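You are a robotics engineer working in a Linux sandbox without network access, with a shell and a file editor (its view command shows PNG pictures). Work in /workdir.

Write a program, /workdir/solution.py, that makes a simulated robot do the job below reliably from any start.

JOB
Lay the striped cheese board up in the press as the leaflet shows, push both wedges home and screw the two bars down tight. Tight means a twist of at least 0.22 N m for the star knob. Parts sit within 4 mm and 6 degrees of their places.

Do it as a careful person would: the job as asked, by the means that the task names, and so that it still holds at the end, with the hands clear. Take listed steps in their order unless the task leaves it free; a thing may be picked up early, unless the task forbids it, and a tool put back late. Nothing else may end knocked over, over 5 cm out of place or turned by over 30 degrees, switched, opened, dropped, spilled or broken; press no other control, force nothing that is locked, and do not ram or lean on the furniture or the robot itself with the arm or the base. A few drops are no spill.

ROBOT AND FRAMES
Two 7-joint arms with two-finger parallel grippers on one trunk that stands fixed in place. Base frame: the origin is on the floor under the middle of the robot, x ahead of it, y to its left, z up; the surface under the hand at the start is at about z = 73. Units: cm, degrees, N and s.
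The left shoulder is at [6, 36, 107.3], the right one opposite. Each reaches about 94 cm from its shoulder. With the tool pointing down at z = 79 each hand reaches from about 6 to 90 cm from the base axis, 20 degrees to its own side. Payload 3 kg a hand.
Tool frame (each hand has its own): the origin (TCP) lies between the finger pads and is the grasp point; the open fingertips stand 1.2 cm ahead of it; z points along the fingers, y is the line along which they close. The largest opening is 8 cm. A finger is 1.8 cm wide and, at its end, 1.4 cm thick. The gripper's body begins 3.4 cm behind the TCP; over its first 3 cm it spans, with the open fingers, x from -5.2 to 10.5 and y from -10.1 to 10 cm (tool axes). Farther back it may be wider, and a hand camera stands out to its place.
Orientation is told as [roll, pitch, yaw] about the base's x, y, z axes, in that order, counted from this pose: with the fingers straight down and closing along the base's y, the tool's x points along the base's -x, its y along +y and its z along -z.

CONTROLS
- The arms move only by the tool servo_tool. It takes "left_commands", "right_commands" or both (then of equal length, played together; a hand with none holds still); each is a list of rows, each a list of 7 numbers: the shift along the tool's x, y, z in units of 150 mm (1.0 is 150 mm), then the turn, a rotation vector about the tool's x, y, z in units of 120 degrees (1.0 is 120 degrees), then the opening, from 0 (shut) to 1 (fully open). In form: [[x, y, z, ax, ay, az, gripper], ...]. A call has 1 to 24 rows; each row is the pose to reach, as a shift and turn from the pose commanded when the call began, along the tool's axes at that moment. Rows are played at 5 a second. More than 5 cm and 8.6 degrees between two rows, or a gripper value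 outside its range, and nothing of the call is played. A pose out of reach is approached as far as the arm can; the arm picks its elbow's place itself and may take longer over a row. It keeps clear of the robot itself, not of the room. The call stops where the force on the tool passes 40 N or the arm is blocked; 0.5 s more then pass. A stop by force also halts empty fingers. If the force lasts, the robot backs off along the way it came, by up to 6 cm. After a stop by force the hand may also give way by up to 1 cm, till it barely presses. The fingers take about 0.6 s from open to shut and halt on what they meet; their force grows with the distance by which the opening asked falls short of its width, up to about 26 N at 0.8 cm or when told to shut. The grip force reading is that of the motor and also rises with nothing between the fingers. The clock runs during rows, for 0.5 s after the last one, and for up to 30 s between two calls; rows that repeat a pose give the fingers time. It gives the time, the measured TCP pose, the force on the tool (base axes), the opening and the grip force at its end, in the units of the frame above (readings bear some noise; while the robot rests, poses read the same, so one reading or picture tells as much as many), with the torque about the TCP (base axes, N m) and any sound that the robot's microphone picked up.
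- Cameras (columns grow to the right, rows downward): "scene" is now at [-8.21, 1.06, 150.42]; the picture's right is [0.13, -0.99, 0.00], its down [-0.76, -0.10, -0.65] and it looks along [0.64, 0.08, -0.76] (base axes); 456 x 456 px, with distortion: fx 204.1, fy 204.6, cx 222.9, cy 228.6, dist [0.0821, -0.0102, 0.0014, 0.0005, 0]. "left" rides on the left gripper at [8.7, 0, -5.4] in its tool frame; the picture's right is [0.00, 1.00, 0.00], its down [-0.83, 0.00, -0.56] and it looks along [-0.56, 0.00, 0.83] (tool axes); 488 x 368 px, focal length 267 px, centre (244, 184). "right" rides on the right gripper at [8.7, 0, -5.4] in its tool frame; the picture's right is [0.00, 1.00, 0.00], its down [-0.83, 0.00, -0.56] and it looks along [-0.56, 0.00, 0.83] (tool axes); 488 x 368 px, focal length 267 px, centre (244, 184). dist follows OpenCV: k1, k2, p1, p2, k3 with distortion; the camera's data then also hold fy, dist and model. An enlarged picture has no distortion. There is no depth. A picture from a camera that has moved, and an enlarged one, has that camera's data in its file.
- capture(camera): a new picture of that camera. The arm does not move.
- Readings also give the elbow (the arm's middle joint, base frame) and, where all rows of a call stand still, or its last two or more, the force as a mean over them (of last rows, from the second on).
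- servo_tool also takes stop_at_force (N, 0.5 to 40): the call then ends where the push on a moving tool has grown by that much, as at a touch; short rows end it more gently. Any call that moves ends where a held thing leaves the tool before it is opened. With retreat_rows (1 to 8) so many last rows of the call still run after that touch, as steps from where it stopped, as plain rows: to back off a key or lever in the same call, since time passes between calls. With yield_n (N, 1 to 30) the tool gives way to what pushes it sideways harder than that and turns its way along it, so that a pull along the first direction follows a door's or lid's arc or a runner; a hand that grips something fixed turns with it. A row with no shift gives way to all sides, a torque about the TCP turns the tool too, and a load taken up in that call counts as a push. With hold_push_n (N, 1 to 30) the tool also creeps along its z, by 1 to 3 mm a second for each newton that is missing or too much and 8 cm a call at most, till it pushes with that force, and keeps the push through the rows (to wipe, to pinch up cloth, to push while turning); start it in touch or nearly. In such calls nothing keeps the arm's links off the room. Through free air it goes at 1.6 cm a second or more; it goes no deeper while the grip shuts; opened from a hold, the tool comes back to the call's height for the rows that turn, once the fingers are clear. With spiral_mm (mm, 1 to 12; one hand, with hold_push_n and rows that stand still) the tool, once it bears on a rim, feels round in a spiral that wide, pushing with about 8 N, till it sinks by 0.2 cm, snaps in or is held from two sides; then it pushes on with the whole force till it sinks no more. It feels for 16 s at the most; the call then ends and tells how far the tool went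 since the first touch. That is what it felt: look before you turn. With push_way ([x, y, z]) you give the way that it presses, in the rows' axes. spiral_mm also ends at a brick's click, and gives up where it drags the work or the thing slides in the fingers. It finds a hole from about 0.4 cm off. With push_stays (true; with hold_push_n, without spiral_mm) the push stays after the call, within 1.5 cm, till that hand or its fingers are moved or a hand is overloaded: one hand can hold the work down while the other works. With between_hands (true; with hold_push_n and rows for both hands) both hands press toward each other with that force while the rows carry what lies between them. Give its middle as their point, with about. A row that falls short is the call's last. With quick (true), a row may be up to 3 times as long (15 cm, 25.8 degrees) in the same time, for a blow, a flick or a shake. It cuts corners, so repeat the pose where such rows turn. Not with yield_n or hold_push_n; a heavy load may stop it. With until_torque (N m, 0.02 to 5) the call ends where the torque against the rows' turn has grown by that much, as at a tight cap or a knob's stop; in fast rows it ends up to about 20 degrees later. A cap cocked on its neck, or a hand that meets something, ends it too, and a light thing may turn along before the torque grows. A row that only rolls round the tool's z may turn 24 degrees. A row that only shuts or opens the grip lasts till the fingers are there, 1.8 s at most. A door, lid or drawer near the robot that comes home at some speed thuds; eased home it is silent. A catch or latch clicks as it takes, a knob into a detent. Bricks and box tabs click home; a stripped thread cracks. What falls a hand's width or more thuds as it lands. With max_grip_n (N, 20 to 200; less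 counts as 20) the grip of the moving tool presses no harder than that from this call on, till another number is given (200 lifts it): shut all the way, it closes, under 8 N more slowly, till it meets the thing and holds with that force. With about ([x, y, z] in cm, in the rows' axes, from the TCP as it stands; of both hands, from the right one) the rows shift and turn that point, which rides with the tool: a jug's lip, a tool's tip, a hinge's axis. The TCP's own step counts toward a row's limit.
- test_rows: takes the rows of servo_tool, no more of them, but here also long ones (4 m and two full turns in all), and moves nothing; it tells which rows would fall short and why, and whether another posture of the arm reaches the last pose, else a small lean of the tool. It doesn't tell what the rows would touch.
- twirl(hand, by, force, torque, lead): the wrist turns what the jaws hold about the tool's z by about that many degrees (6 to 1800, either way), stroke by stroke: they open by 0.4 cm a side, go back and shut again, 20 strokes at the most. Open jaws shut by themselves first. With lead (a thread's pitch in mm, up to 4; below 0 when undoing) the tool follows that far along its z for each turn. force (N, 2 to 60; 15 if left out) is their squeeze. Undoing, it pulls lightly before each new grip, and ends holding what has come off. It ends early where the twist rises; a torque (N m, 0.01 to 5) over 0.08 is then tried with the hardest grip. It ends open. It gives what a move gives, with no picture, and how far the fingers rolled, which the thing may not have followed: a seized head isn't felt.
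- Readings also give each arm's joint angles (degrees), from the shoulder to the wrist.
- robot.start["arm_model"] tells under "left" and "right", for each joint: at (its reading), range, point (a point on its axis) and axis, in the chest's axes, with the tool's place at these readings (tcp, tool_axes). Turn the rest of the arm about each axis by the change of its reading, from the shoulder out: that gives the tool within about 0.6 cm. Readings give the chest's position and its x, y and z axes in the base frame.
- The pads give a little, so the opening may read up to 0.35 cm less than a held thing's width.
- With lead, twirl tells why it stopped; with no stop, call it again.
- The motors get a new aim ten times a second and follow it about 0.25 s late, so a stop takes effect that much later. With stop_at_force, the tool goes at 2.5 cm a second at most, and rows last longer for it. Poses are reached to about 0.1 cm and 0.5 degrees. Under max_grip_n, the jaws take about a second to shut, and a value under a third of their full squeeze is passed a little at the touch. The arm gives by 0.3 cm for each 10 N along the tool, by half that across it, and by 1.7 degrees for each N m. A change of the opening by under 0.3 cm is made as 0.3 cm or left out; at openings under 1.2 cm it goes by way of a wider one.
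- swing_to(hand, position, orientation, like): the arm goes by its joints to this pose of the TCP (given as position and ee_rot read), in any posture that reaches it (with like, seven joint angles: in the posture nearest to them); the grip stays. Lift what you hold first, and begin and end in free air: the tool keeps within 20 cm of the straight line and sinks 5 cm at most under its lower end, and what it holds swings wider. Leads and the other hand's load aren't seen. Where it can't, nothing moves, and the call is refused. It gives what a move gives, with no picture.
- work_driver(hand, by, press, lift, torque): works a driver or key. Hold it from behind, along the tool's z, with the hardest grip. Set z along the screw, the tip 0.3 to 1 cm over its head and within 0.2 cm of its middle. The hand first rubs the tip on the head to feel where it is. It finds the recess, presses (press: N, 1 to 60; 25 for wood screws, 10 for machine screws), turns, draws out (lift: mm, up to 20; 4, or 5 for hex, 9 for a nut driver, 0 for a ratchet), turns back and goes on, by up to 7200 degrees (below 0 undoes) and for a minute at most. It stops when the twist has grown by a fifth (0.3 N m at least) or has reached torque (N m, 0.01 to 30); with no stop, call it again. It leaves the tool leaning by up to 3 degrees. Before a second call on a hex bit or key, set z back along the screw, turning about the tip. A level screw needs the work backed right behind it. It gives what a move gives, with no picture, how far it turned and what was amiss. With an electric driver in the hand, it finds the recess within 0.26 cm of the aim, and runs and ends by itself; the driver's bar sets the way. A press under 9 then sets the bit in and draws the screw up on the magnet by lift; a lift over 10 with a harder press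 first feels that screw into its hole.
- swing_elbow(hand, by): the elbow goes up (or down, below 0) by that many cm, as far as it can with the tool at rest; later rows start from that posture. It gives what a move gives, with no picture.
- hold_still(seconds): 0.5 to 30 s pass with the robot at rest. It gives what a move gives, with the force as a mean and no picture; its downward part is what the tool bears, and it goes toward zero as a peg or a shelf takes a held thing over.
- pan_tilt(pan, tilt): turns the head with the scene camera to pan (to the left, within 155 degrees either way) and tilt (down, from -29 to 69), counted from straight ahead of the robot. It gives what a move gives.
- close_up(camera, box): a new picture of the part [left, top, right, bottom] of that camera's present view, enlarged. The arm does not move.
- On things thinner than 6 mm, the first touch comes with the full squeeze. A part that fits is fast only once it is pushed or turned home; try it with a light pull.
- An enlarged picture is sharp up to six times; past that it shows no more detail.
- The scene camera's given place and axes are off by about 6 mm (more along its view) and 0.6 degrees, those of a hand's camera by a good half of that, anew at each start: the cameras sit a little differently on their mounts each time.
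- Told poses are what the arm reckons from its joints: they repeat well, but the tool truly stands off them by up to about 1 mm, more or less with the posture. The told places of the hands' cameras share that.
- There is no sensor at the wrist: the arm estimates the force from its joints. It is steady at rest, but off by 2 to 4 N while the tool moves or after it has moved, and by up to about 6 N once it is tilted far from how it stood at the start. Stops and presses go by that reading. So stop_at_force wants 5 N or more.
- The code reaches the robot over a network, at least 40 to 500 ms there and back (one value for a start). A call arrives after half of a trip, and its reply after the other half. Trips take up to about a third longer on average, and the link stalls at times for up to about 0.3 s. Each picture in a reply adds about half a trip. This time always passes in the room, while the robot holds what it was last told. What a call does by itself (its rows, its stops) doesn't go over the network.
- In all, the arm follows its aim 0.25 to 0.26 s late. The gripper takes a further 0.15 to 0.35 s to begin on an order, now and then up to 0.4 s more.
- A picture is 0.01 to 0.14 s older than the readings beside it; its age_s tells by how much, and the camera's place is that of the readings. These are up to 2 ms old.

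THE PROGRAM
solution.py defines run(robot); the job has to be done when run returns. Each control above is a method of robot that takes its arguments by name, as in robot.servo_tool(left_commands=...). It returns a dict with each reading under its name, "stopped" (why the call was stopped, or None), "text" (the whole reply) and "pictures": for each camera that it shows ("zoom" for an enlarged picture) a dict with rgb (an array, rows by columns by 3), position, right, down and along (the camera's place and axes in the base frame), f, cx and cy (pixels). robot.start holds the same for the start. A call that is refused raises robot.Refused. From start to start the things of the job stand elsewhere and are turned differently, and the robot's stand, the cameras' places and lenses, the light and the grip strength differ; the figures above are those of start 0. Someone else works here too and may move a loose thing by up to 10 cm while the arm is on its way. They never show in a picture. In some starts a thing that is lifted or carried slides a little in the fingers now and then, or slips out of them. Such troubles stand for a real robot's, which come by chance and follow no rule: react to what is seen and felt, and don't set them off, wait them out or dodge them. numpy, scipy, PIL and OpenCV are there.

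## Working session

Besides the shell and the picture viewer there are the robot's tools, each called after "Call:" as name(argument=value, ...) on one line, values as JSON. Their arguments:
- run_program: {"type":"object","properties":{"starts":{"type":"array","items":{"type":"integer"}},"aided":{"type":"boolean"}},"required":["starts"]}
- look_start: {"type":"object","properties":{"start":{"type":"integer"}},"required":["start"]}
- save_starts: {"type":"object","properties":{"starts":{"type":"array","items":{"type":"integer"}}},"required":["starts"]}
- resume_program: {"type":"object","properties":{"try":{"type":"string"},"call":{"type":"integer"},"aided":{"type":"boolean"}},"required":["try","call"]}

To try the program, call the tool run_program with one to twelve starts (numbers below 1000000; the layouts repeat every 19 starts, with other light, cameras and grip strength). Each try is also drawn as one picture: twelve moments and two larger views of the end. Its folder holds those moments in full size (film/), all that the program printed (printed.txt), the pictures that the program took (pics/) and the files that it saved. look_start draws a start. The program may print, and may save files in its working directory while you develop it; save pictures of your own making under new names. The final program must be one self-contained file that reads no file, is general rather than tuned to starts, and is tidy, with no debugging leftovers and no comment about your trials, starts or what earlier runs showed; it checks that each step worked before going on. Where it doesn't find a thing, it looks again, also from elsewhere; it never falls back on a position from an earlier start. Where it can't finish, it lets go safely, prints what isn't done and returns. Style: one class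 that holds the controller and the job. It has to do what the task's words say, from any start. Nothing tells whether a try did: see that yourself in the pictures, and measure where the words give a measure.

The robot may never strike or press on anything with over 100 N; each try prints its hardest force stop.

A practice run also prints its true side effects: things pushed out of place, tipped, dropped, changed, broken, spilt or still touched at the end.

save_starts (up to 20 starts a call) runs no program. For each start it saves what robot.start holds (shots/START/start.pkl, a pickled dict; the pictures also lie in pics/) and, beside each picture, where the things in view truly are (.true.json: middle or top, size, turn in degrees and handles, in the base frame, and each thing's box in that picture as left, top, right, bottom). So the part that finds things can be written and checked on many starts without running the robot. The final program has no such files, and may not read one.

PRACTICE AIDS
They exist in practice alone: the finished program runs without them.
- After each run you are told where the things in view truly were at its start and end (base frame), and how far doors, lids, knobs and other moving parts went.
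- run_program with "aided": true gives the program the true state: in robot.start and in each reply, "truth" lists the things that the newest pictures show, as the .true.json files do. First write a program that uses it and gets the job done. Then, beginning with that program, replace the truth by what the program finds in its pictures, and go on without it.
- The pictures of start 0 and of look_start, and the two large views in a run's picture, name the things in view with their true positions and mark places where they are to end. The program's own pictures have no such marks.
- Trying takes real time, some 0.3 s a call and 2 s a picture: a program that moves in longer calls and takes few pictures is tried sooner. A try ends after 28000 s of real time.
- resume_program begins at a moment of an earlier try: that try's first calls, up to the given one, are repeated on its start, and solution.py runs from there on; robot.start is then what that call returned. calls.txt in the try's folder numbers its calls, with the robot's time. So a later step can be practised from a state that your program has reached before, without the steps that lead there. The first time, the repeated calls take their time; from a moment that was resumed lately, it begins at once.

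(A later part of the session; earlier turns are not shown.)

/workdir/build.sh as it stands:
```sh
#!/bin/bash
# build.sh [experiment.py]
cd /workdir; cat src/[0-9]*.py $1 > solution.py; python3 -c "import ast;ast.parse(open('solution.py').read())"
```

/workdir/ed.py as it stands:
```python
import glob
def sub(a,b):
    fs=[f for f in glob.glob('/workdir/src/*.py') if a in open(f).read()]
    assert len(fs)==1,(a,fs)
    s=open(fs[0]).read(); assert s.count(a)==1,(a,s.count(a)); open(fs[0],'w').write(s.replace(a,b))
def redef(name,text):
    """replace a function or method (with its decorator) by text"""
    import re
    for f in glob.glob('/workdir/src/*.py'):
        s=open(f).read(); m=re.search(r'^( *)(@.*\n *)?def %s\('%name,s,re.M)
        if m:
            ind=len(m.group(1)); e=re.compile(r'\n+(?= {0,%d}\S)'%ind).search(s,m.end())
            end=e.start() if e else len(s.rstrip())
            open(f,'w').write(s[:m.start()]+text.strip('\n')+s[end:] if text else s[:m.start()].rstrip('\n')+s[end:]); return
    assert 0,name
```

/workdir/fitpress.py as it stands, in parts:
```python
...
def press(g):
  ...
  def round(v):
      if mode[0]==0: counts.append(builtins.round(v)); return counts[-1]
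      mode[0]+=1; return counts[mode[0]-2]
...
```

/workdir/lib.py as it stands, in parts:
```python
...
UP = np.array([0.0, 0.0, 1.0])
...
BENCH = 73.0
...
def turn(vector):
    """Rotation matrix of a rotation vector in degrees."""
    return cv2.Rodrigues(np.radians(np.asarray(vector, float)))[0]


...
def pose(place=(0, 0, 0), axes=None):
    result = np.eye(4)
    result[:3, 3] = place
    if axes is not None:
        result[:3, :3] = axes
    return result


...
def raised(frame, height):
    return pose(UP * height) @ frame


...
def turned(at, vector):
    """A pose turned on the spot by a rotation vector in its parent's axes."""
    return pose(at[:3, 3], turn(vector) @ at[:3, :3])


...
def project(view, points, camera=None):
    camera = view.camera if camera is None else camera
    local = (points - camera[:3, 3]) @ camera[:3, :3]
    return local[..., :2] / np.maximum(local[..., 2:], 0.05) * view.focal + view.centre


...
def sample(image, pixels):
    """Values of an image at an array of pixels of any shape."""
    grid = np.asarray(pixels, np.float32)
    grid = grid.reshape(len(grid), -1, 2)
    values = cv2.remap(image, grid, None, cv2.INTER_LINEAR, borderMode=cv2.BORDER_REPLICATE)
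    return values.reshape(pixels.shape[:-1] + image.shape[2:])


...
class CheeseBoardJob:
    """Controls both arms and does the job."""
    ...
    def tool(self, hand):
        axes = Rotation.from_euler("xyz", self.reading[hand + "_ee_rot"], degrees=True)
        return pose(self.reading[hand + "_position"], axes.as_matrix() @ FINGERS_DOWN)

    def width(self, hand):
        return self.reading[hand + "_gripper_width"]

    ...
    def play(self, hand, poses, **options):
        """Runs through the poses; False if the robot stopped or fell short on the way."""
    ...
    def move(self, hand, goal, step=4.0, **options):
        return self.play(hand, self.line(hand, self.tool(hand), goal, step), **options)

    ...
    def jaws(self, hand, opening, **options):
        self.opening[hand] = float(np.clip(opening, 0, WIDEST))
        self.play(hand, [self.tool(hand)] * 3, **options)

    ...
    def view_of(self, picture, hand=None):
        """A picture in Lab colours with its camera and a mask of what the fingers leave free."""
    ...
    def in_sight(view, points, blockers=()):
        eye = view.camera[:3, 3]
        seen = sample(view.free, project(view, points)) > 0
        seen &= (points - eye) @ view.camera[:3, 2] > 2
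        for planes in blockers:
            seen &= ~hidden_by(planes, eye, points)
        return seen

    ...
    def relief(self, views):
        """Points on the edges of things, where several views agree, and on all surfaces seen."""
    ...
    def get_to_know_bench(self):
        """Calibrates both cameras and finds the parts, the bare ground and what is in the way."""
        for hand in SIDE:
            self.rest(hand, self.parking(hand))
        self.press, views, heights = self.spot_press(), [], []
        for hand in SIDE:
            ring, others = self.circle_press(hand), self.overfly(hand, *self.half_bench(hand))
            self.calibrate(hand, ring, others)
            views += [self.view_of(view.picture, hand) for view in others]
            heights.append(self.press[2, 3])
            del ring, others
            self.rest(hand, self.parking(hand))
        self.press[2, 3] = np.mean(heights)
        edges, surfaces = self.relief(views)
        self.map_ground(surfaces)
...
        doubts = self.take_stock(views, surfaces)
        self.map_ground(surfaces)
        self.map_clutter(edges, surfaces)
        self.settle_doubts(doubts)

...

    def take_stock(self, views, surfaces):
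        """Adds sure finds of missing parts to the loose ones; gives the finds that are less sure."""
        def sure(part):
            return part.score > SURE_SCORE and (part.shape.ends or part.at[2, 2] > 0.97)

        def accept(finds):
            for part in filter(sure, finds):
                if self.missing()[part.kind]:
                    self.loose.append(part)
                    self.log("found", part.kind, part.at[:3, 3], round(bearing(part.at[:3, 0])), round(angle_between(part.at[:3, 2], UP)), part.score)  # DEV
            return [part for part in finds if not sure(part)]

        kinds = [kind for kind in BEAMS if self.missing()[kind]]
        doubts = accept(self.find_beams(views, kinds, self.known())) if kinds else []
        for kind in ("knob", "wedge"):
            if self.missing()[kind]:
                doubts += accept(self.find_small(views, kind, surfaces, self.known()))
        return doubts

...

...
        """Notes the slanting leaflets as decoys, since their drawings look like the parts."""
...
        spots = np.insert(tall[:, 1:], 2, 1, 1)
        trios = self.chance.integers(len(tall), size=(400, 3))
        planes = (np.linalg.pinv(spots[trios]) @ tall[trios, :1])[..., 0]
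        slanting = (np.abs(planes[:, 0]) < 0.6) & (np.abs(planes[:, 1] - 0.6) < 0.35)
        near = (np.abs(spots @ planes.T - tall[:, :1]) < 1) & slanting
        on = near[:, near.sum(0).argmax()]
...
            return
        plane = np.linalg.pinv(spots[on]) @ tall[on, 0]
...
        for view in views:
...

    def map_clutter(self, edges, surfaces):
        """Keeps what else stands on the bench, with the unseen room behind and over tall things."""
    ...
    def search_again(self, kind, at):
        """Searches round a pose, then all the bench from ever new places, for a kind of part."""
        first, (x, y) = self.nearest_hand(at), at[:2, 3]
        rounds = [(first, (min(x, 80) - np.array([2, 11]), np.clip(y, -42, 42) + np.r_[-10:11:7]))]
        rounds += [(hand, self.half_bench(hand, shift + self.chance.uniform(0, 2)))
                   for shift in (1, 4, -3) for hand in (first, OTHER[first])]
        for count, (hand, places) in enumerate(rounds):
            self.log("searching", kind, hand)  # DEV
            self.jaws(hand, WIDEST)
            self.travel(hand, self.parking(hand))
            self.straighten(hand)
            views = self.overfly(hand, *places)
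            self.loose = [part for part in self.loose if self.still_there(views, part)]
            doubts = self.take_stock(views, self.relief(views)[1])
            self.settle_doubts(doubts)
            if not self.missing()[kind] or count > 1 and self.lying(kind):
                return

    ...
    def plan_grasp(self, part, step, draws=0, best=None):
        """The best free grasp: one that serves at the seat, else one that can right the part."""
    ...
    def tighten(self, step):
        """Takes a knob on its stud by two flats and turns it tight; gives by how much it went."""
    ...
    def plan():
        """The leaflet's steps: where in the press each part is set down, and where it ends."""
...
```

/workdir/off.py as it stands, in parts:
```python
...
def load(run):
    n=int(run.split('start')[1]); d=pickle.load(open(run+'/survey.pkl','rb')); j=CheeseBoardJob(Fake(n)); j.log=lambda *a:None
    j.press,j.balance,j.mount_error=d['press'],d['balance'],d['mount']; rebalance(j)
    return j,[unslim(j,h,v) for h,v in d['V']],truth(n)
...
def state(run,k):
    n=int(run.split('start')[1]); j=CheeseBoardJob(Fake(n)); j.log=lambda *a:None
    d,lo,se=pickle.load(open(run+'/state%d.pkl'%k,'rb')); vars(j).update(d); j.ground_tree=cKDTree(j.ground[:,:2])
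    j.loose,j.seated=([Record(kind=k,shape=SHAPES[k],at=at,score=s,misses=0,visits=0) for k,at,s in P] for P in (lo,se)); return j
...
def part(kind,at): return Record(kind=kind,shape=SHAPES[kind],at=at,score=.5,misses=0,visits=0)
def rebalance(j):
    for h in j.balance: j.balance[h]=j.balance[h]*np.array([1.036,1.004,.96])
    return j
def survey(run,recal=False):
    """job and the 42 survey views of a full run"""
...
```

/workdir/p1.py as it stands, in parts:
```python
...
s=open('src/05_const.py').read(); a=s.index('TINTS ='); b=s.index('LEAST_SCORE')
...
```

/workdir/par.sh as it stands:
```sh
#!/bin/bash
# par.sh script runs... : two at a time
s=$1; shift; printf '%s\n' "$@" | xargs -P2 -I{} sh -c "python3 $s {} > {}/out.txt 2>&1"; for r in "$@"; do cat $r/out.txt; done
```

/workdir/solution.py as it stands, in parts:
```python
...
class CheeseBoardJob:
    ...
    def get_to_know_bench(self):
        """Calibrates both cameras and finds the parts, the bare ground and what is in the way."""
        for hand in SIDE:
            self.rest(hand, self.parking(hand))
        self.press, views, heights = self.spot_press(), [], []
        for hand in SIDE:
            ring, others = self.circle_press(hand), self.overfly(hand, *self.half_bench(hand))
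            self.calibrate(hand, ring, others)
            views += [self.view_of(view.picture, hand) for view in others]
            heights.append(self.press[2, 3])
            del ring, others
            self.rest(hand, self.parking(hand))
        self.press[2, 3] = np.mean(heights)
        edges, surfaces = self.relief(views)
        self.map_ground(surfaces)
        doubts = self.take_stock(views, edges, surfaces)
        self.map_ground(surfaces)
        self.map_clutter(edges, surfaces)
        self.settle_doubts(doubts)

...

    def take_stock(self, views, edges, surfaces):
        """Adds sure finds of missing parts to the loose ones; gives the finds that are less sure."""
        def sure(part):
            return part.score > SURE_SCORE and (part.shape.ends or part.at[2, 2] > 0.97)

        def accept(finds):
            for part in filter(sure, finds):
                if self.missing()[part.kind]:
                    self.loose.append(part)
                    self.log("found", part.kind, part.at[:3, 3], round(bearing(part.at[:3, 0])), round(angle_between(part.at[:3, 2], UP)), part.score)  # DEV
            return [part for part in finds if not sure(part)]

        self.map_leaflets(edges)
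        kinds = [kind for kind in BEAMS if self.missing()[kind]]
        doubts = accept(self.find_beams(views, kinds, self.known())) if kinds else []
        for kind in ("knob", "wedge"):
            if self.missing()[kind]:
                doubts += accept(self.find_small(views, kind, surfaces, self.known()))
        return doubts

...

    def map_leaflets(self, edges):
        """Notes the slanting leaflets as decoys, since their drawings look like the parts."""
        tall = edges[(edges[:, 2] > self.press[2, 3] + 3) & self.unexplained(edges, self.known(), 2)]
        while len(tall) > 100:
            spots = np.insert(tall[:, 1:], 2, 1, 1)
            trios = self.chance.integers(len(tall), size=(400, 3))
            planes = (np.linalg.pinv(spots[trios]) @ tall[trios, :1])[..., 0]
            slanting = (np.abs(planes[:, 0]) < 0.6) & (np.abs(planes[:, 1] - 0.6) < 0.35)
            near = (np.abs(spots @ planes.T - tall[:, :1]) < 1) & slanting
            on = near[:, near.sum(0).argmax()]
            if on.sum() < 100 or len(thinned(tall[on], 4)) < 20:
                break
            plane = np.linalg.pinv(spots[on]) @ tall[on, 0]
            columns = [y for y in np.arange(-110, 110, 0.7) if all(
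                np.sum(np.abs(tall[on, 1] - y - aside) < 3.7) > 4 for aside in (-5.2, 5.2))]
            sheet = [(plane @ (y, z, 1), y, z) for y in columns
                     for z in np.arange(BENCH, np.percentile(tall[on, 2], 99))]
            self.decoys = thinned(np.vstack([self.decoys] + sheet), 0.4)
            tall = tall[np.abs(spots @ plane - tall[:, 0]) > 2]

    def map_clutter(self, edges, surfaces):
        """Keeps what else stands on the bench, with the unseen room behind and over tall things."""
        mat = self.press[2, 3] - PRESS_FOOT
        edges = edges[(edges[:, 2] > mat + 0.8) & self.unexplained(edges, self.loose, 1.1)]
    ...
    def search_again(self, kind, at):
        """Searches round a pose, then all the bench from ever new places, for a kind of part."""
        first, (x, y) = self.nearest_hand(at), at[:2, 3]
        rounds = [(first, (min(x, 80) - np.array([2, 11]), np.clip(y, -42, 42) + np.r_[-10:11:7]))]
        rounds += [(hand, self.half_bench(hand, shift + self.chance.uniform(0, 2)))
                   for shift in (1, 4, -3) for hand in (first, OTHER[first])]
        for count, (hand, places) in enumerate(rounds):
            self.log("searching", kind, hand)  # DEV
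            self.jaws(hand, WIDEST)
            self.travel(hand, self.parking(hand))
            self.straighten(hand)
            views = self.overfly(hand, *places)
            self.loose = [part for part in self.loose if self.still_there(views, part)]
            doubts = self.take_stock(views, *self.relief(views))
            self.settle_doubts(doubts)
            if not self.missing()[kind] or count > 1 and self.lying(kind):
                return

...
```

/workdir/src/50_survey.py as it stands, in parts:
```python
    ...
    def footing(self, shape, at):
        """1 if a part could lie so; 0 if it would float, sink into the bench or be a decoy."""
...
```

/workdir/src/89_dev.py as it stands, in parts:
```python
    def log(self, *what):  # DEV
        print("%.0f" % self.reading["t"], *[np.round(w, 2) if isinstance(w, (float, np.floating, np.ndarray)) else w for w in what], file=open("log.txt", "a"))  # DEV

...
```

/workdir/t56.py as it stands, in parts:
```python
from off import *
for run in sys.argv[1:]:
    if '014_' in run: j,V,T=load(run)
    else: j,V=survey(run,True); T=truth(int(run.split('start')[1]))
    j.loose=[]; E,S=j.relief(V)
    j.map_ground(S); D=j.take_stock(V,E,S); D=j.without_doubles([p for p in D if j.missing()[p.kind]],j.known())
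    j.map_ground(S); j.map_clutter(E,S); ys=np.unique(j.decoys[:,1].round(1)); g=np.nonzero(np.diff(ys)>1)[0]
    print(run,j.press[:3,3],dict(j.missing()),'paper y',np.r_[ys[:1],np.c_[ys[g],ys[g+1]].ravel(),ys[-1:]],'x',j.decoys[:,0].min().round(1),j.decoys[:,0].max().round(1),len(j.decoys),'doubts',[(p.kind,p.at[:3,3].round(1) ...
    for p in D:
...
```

View /workdir/m.png

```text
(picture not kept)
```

```bash
cd /workdir; cat > p.py <<'E'
from ed import *
redef("map_leaflets",'''    def map_leaflets(self, views, edges):
        """Notes the slanting leaflets as decoys, since their drawings look like the parts."""
        tall = edges[edges[:, 2] > self.press[2, 3] + 3]
        spots = np.insert(tall[:, 1:], 2, 1, 1)
        trios = self.chance.integers(len(tall), size=(400, 3))
        planes = (np.linalg.pinv(spots[trios]) @ tall[trios, :1])[..., 0]
        slanting = (np.abs(planes[:, 0]) < 0.6) & (np.abs(planes[:, 1] - 0.6) < 0.35)
        near = (np.abs(spots @ planes.T - tall[:, :1]) < 1) & slanting
        on = near[:, near.sum(0).argmax()]
        if on.sum() < 100:
            return
        plane = np.linalg.pinv(spots[on]) @ tall[on, 0]
        sheet = np.array([[(plane @ (y, z, 1), y, z) for z in np.arange(BENCH, tall[on, 2].max())]
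                          for y in np.arange(-90, 90, 0.7)])
        seen = white = 0
        for view in views:
            lightness, a, b = np.moveaxis(sample(view.lab, project(view, sheet)), 2, 0)
            shown = self.in_sight(view, sheet)
            seen += shown
            white += shown & (lightness > 58) & (np.hypot(a, b) < 17)
        self.decoys = sheet[np.sum(white > 0.85 * seen + 0.2, 1) > 1].reshape(-1, 3)
''')
sub("        self.map_leaflets(edges)\n","")
sub("def take_stock(self, views, edges, surfaces):","def take_stock(self, views, surfaces):")
sub("self.take_stock(views, *self.relief(views))","self.take_stock(views, self.relief(views)[1])")
sub("        doubts = self.take_stock(views, edges, surfaces)","        self.map_leaflets(views, edges)\n        doubts = self.take_stock(views, surfaces)")
E
python3 p.py
cat > t59.py <<'E'
from off import *
for run in sys.argv[1:]:
    j,V=survey(run)
    if '021_' in run or '018_' in run: rebalance(j); V=[j.view_of(v.picture,'left' if i<21 else 'right') for i,v in enumerate(V)]
    E=np.array([(81.3+.577*(z-74.2)+np.random.randn()*.3,y+j.press[1,3],z) for y in range(-20,21) for z in range(80,98)]); j.map_leaflets(V,E)
    ys=np.unique(j.decoys[:,1].round(1)); g=np.nonzero(np.diff(ys)>1)[0]; print(run,j.press[1,3].round(1),np.r_[ys[:1],np.c_[ys[g],ys[g+1]].ravel(),ys[-1:]])
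E
python3 t59.py runs/02[123]* runs/018*
```

```text
runs/021_start1 6.2 [-70.4 -62.7 -61.3  59.8  61.2  70.3]
runs/021_start10 -3.8 [-80.9 -72.5 -70.4  26.9  31.8  36.   37.4  48.6]
runs/021_start11 6.2 [-70.4 -62.7 -59.9  26.9  28.3  28.3  33.2  42.3  46.5  60.5]
runs/021_start12 6.2 [-70.4 -62.7 -61.3  26.9  29.   40.9  42.3  42.3  46.5  54.9  56.3  56.3]
runs/021_start17 11.2 [-65.5 -57.8 -56.4  31.8  38.8  38.8  40.2  42.3  53.5  54.2  55.6  57. ]
runs/021_start18 1.2 [-75.3 -69.  -64.8 -48.  -43.8 -38.9 -36.1 -28.4 -19.3  22.   31.1  38.1  45.1  45.8  52.8  52.8]
runs/021_start6 1.2 [-75.3 -67.6 -64.8 -48.  -43.8 -27.7 -22.1 -21.4 -19.3  55.6  59.1  65.4]
runs/021_start9 6.3 [-71.1  29.   31.8  31.8  33.2  41.6  45.8  54.2  56.3  60.5  68.9  69.6]
runs/022_start1 6.2 [-70.4 -62.7 -61.3  59.8  61.2  69.6]
runs/022_start11 6.2 [-70.4 -62.7 -61.3  26.9  34.6  42.3  46.5  52.1  53.5  54.9]
runs/022_start5 6.2 [-71.1 -64.1 -59.9  59.1  66.8  68.9]
runs/022_start9 6.3 [-71.1 -62.7 -59.9  29.   33.2  41.6  45.8  54.2  55.6  60.5  68.9  70.3]
runs/023_start0 6.3 [-71.1 -62.7 -61.3  29.7  35.3  36.7]
runs/023_start10 -3.8 [-80.9 -72.5 -71.1  26.9  31.8  48.6]
runs/023_start12 6.2 [-70.4 -62.7 -60.6  27.6  29.   40.9  42.3  45.8  47.2  54.9  56.3  56.3]
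runs/023_start13 -3.8 [-80.9 -72.5 -71.1 -32.6 -27.7  17.1  24.8  25.5  28.3  32.5  38.1  38.1  40.2  41.6  43.   44.4  45.8  51.4  58.4  61.2]
runs/023_start14 6.2 [-70.4 -62.7 -60.6  29.   34.6  37.4  45.8  51.4  55.6  57. ]
runs/023_start15 1.3 [-75.3  22.   29.7  29.7  38.1  49.3  52.1  56.3]
runs/023_start2 -3.7 [-80.2 -73.9 -69.7  22.7  24.1  25.5  29.   29.   30.4  30.4  32.5  33.2  38.1  50.   57.   59.1]
runs/023_start6 1.2 [-75.3 -67.6 -64.8 -48.  -43.8 -28.4 -22.1 -22.1 -19.3  55.6  59.1  65.4]
runs/018_start16 6.2 [-71.1 -62.7 -61.3  30.4  35.3  35.3  36.7  53.5]
runs/018_start3 1.3 [-75.3 -68.3 -65.5 -48.  -43.8 -39.6 -34.7 -27.7 -23.5 -22.1 -20.7 -20.7 -19.3  22. ]
runs/018_start4 -3.8 [-80.9  28.3  33.2  35.3  38.1  51.4  57.   60.5]
runs/018_start5 6.2 [-71.1 -62.7 -59.9  59.1  66.8  69.6]
runs/018_start7 6.2 [-70.4 -62.7 -61.3  26.9  34.6  37.4  40.2  40.9  45.8  55.6]
runs/018_start8 6.3 [-70.4 -62.7 -61.3  26.9  31.8  39.5  44.4  50.7]
```

```bash
cd /workdir; cat > p.py <<'E'
from ed import *
redef("map_leaflets",'''    def map_leaflets(self, edges):
        """Notes the slanting leaflets as decoys, since their drawings look like the parts.

        A sheet that is seen far to one side is taken to go on out of sight.
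        """
        tall = edges[edges[:, 2] > self.press[2, 3] + 3]
        spots = np.insert(tall[:, 1:], 2, 1, 1)
        trios = self.chance.integers(len(tall), size=(400, 3))
        planes = (np.linalg.pinv(spots[trios]) @ tall[trios, :1])[..., 0]
        slanting = (np.abs(planes[:, 0]) < 0.6) & (np.abs(planes[:, 1] - 0.6) < 0.35)
        near = (np.abs(spots @ planes.T - tall[:, :1]) < 1) & slanting
        on = near[:, near.sum(0).argmax()]
        plane, columns = np.linalg.pinv(spots[on]) @ tall[on, 0], []
        seen = tall[np.abs(spots @ plane - tall[:, 0]) < 1.6, 1]
        for side in (-1, 1):
            covered = False
            for y in side * np.arange(0.35, 90, 0.7):
                covered = covered and abs(y) > 42 or all(
                    np.sum(np.abs(seen - y - aside) < 4.5) > 5 for aside in (-4.5, 4.5))
                columns += [y] * covered
        self.decoys = np.reshape([(plane @ (y, z, 1), y, z) for y in columns
                                  for z in np.arange(BENCH, tall[on, 2].max())], (-1, 3))
''')
sub("self.map_leaflets(views, edges)","self.map_leaflets(edges)")
E
python3 p.py; sed -i 's/j.map_ground(S); D=j.take_stock(V,E,S)/j.map_ground(S); j.map_leaflets(E); D=j.take_stock(V,S)/' t56.py
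ls runs/014_start19 | head; (time ./par.sh t56.py runs/023_start{0,15,2,13,14,10,12,6} runs/021_start{1,9,11,17,18} runs/018_start{3,4,5,7,8,16}) > a.txt 2>&1 &
sleep 570; cat runs/023_start{0,15,2,13}/out.txt
```

```text
beams.pkl
calls.txt
clutter.png
film
film.png
log.txt
out.txt
pics
printed.txt
relief.pkl
Traceback (most recent call last):
  File "/workdir/t56.py", line 6, in <module>
    j.map_ground(S); j.map_leaflets(E); D=j.take_stock(V,S); D=j.without_doubles([p for p in D if j.missing()[p.kind]],j.known())
                     ~~~~~~~~~~~~~~^^^
  File "/workdir/lib.py", line 1162, in map_leaflets
    columns += [y] * covered
               ~~~~^~~~~~~~~
TypeError: can't multiply sequence by non-int of type 'numpy.bool'
Traceback (most recent call last):
  File "/workdir/t56.py", line 6, in <module>
    j.map_ground(S); j.map_leaflets(E); D=j.take_stock(V,S); D=j.without_doubles([p for p in D if j.missing()[p.kind]],j.known())
                     ~~~~~~~~~~~~~~^^^
  File "/workdir/lib.py", line 1162, in map_leaflets
    columns += [y] * covered
               ~~~~^~~~~~~~~
TypeError: can't multiply sequence by non-int of type 'numpy.bool'
Traceback (most recent call last):
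  File "/workdir/t56.py", line 6, in <module>
    j.map_ground(S); j.map_leaflets(E); D=j.take_stock(V,S); D=j.without_doubles([p for p in D if j.missing()[p.kind]],j.known())
                     ~~~~~~~~~~~~~~^^^
  File "/workdir/lib.py", line 1162, in map_leaflets
    columns += [y] * covered
               ~~~~^~~~~~~~~
TypeError: can't multiply sequence by non-int of type 'numpy.bool'
Traceback (most recent call last):
  File "/workdir/t56.py", line 6, in <module>
    j.map_ground(S); j.map_leaflets(E); D=j.take_stock(V,S); D=j.without_doubles([p for p in D if j.missing()[p.kind]],j.known())
                     ~~~~~~~~~~~~~~^^^
  File "/workdir/lib.py", line 1162, in map_leaflets
    columns += [y] * covered
               ~~~~^~~~~~~~~
TypeError: can't multiply sequence by non-int of type 'numpy.bool'
```

```bash
cd /workdir; pkill -f par.sh; pkill xargs; pkill -f t56.py; cat > p.py <<'E'
from ed import *
sub("columns += [y] * covered","columns += [y] if covered else []")
E
python3 p.py; cat > t59.py <<'E'
from off import *
j=state('runs/023_start15',0); E,S=pickle.load(open('es15.pkl','rb')); j.map_leaflets(E)
ys=np.unique(j.decoys[:,1].round(1)); g=np.nonzero(np.diff(ys)>1)[0]; print(np.r_[ys[:1],np.c_[ys[g],ys[g+1]].ravel(),ys[-1:]],j.decoys.min(0),j.decoys.max(0),len(j.decoys))
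j.loose=[p for p in j.loose if p.at[1,3]>-60]+[part('knob',pose((89.64,25.88,75.43),turn(UP*27)))]
steps=j.plan()
for k in range(2):
    for p in j.loose:
        if p.kind in('knob','wedge'):
            st=[s for s in steps if s.kind==p.kind][0]; g=j.plan_grasp(p,st); 
            if g is None: g=j.plan_grasp(p,st,12000)
            print(p.kind,p.at[:3,3],j.footing(p.shape,p.at),g and round(g.cost,1))
    j.map_clutter(E,S); print(len(j.clutter))
E
time python3 t59.py; ./build.sh; python3 lint.py
```

```text
[-89.9 -47.9 -19.9  22. ] [ 80.52 -89.95  73.  ] [96.23 22.05 97.  ] 3050
knob [88.94 40.   75.31] 1.0 13.4
knob [93.91 32.9  75.35] 1.0 24.7
knob [ 69.17 -42.09  75.24] 1.0 15.5
wedge [ 89.74 -30.6   76.4 ] 1.0 8.1
wedge [ 84.52 -41.8   76.41] 1.0 9.8
knob [89.64 25.88 75.43] 1.0 None
3670
knob [88.94 40.   75.31] 1.0 13.4
knob [93.91 32.9  75.35] 1.0 24.7
knob [ 69.17 -42.09  75.24] 1.0 15.5
wedge [ 89.74 -30.6   76.4 ] 1.0 8.1
wedge [ 84.52 -41.8   76.41] 1.0 9.8
knob [89.64 25.88 75.43] 1.0 26.8
3670
unused ['__init__']
long [497, 626, 794, 890, 1001, 1045, 1104, 1230, 1251, 1397, 1772]
real	0m23.754s
user	0m23.501s
sys	0m0.131s
```

```bash
cd /workdir
cat > x.py <<'E'
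_round = CheeseBoardJob.go_round_knobs
def _probe(self, hand, angle, squeeze):
    zero = self.reading[hand + "_ft_torque"][2]
    self.jaws(hand, 0, max_grip_n=200); start, T = self.tool(hand), []
    for a in range(0, 25, 2):
        self.play(hand, [turned(start, UP * a)] * 2); T.append(self.reading[hand + "_ft_torque"][2] - zero)
    self.log("UNDO", hand, self.width(hand), np.array(T))
    self.jaws(hand, 5.4); self.move(hand, raised(self.tool(hand), 4), 1.0)
def _go(self, steps):
    _round(self, steps); self.log("ROUND DONE")
    CheeseBoardJob.screw = _probe
    for step in steps[1:3]: self.tighten(step)
CheeseBoardJob.go_round_knobs = _go
E
./build.sh x.py; pgrep -f t56 | wc -l; free -m | head -2; df -h /workdir | tail -1
```

```text
0
               total        used        free      shared  buff/cache   available
Mem:            3984         397        3530          13         302        3587
/dev/vda        252G  4.5G   77G   6% /
```

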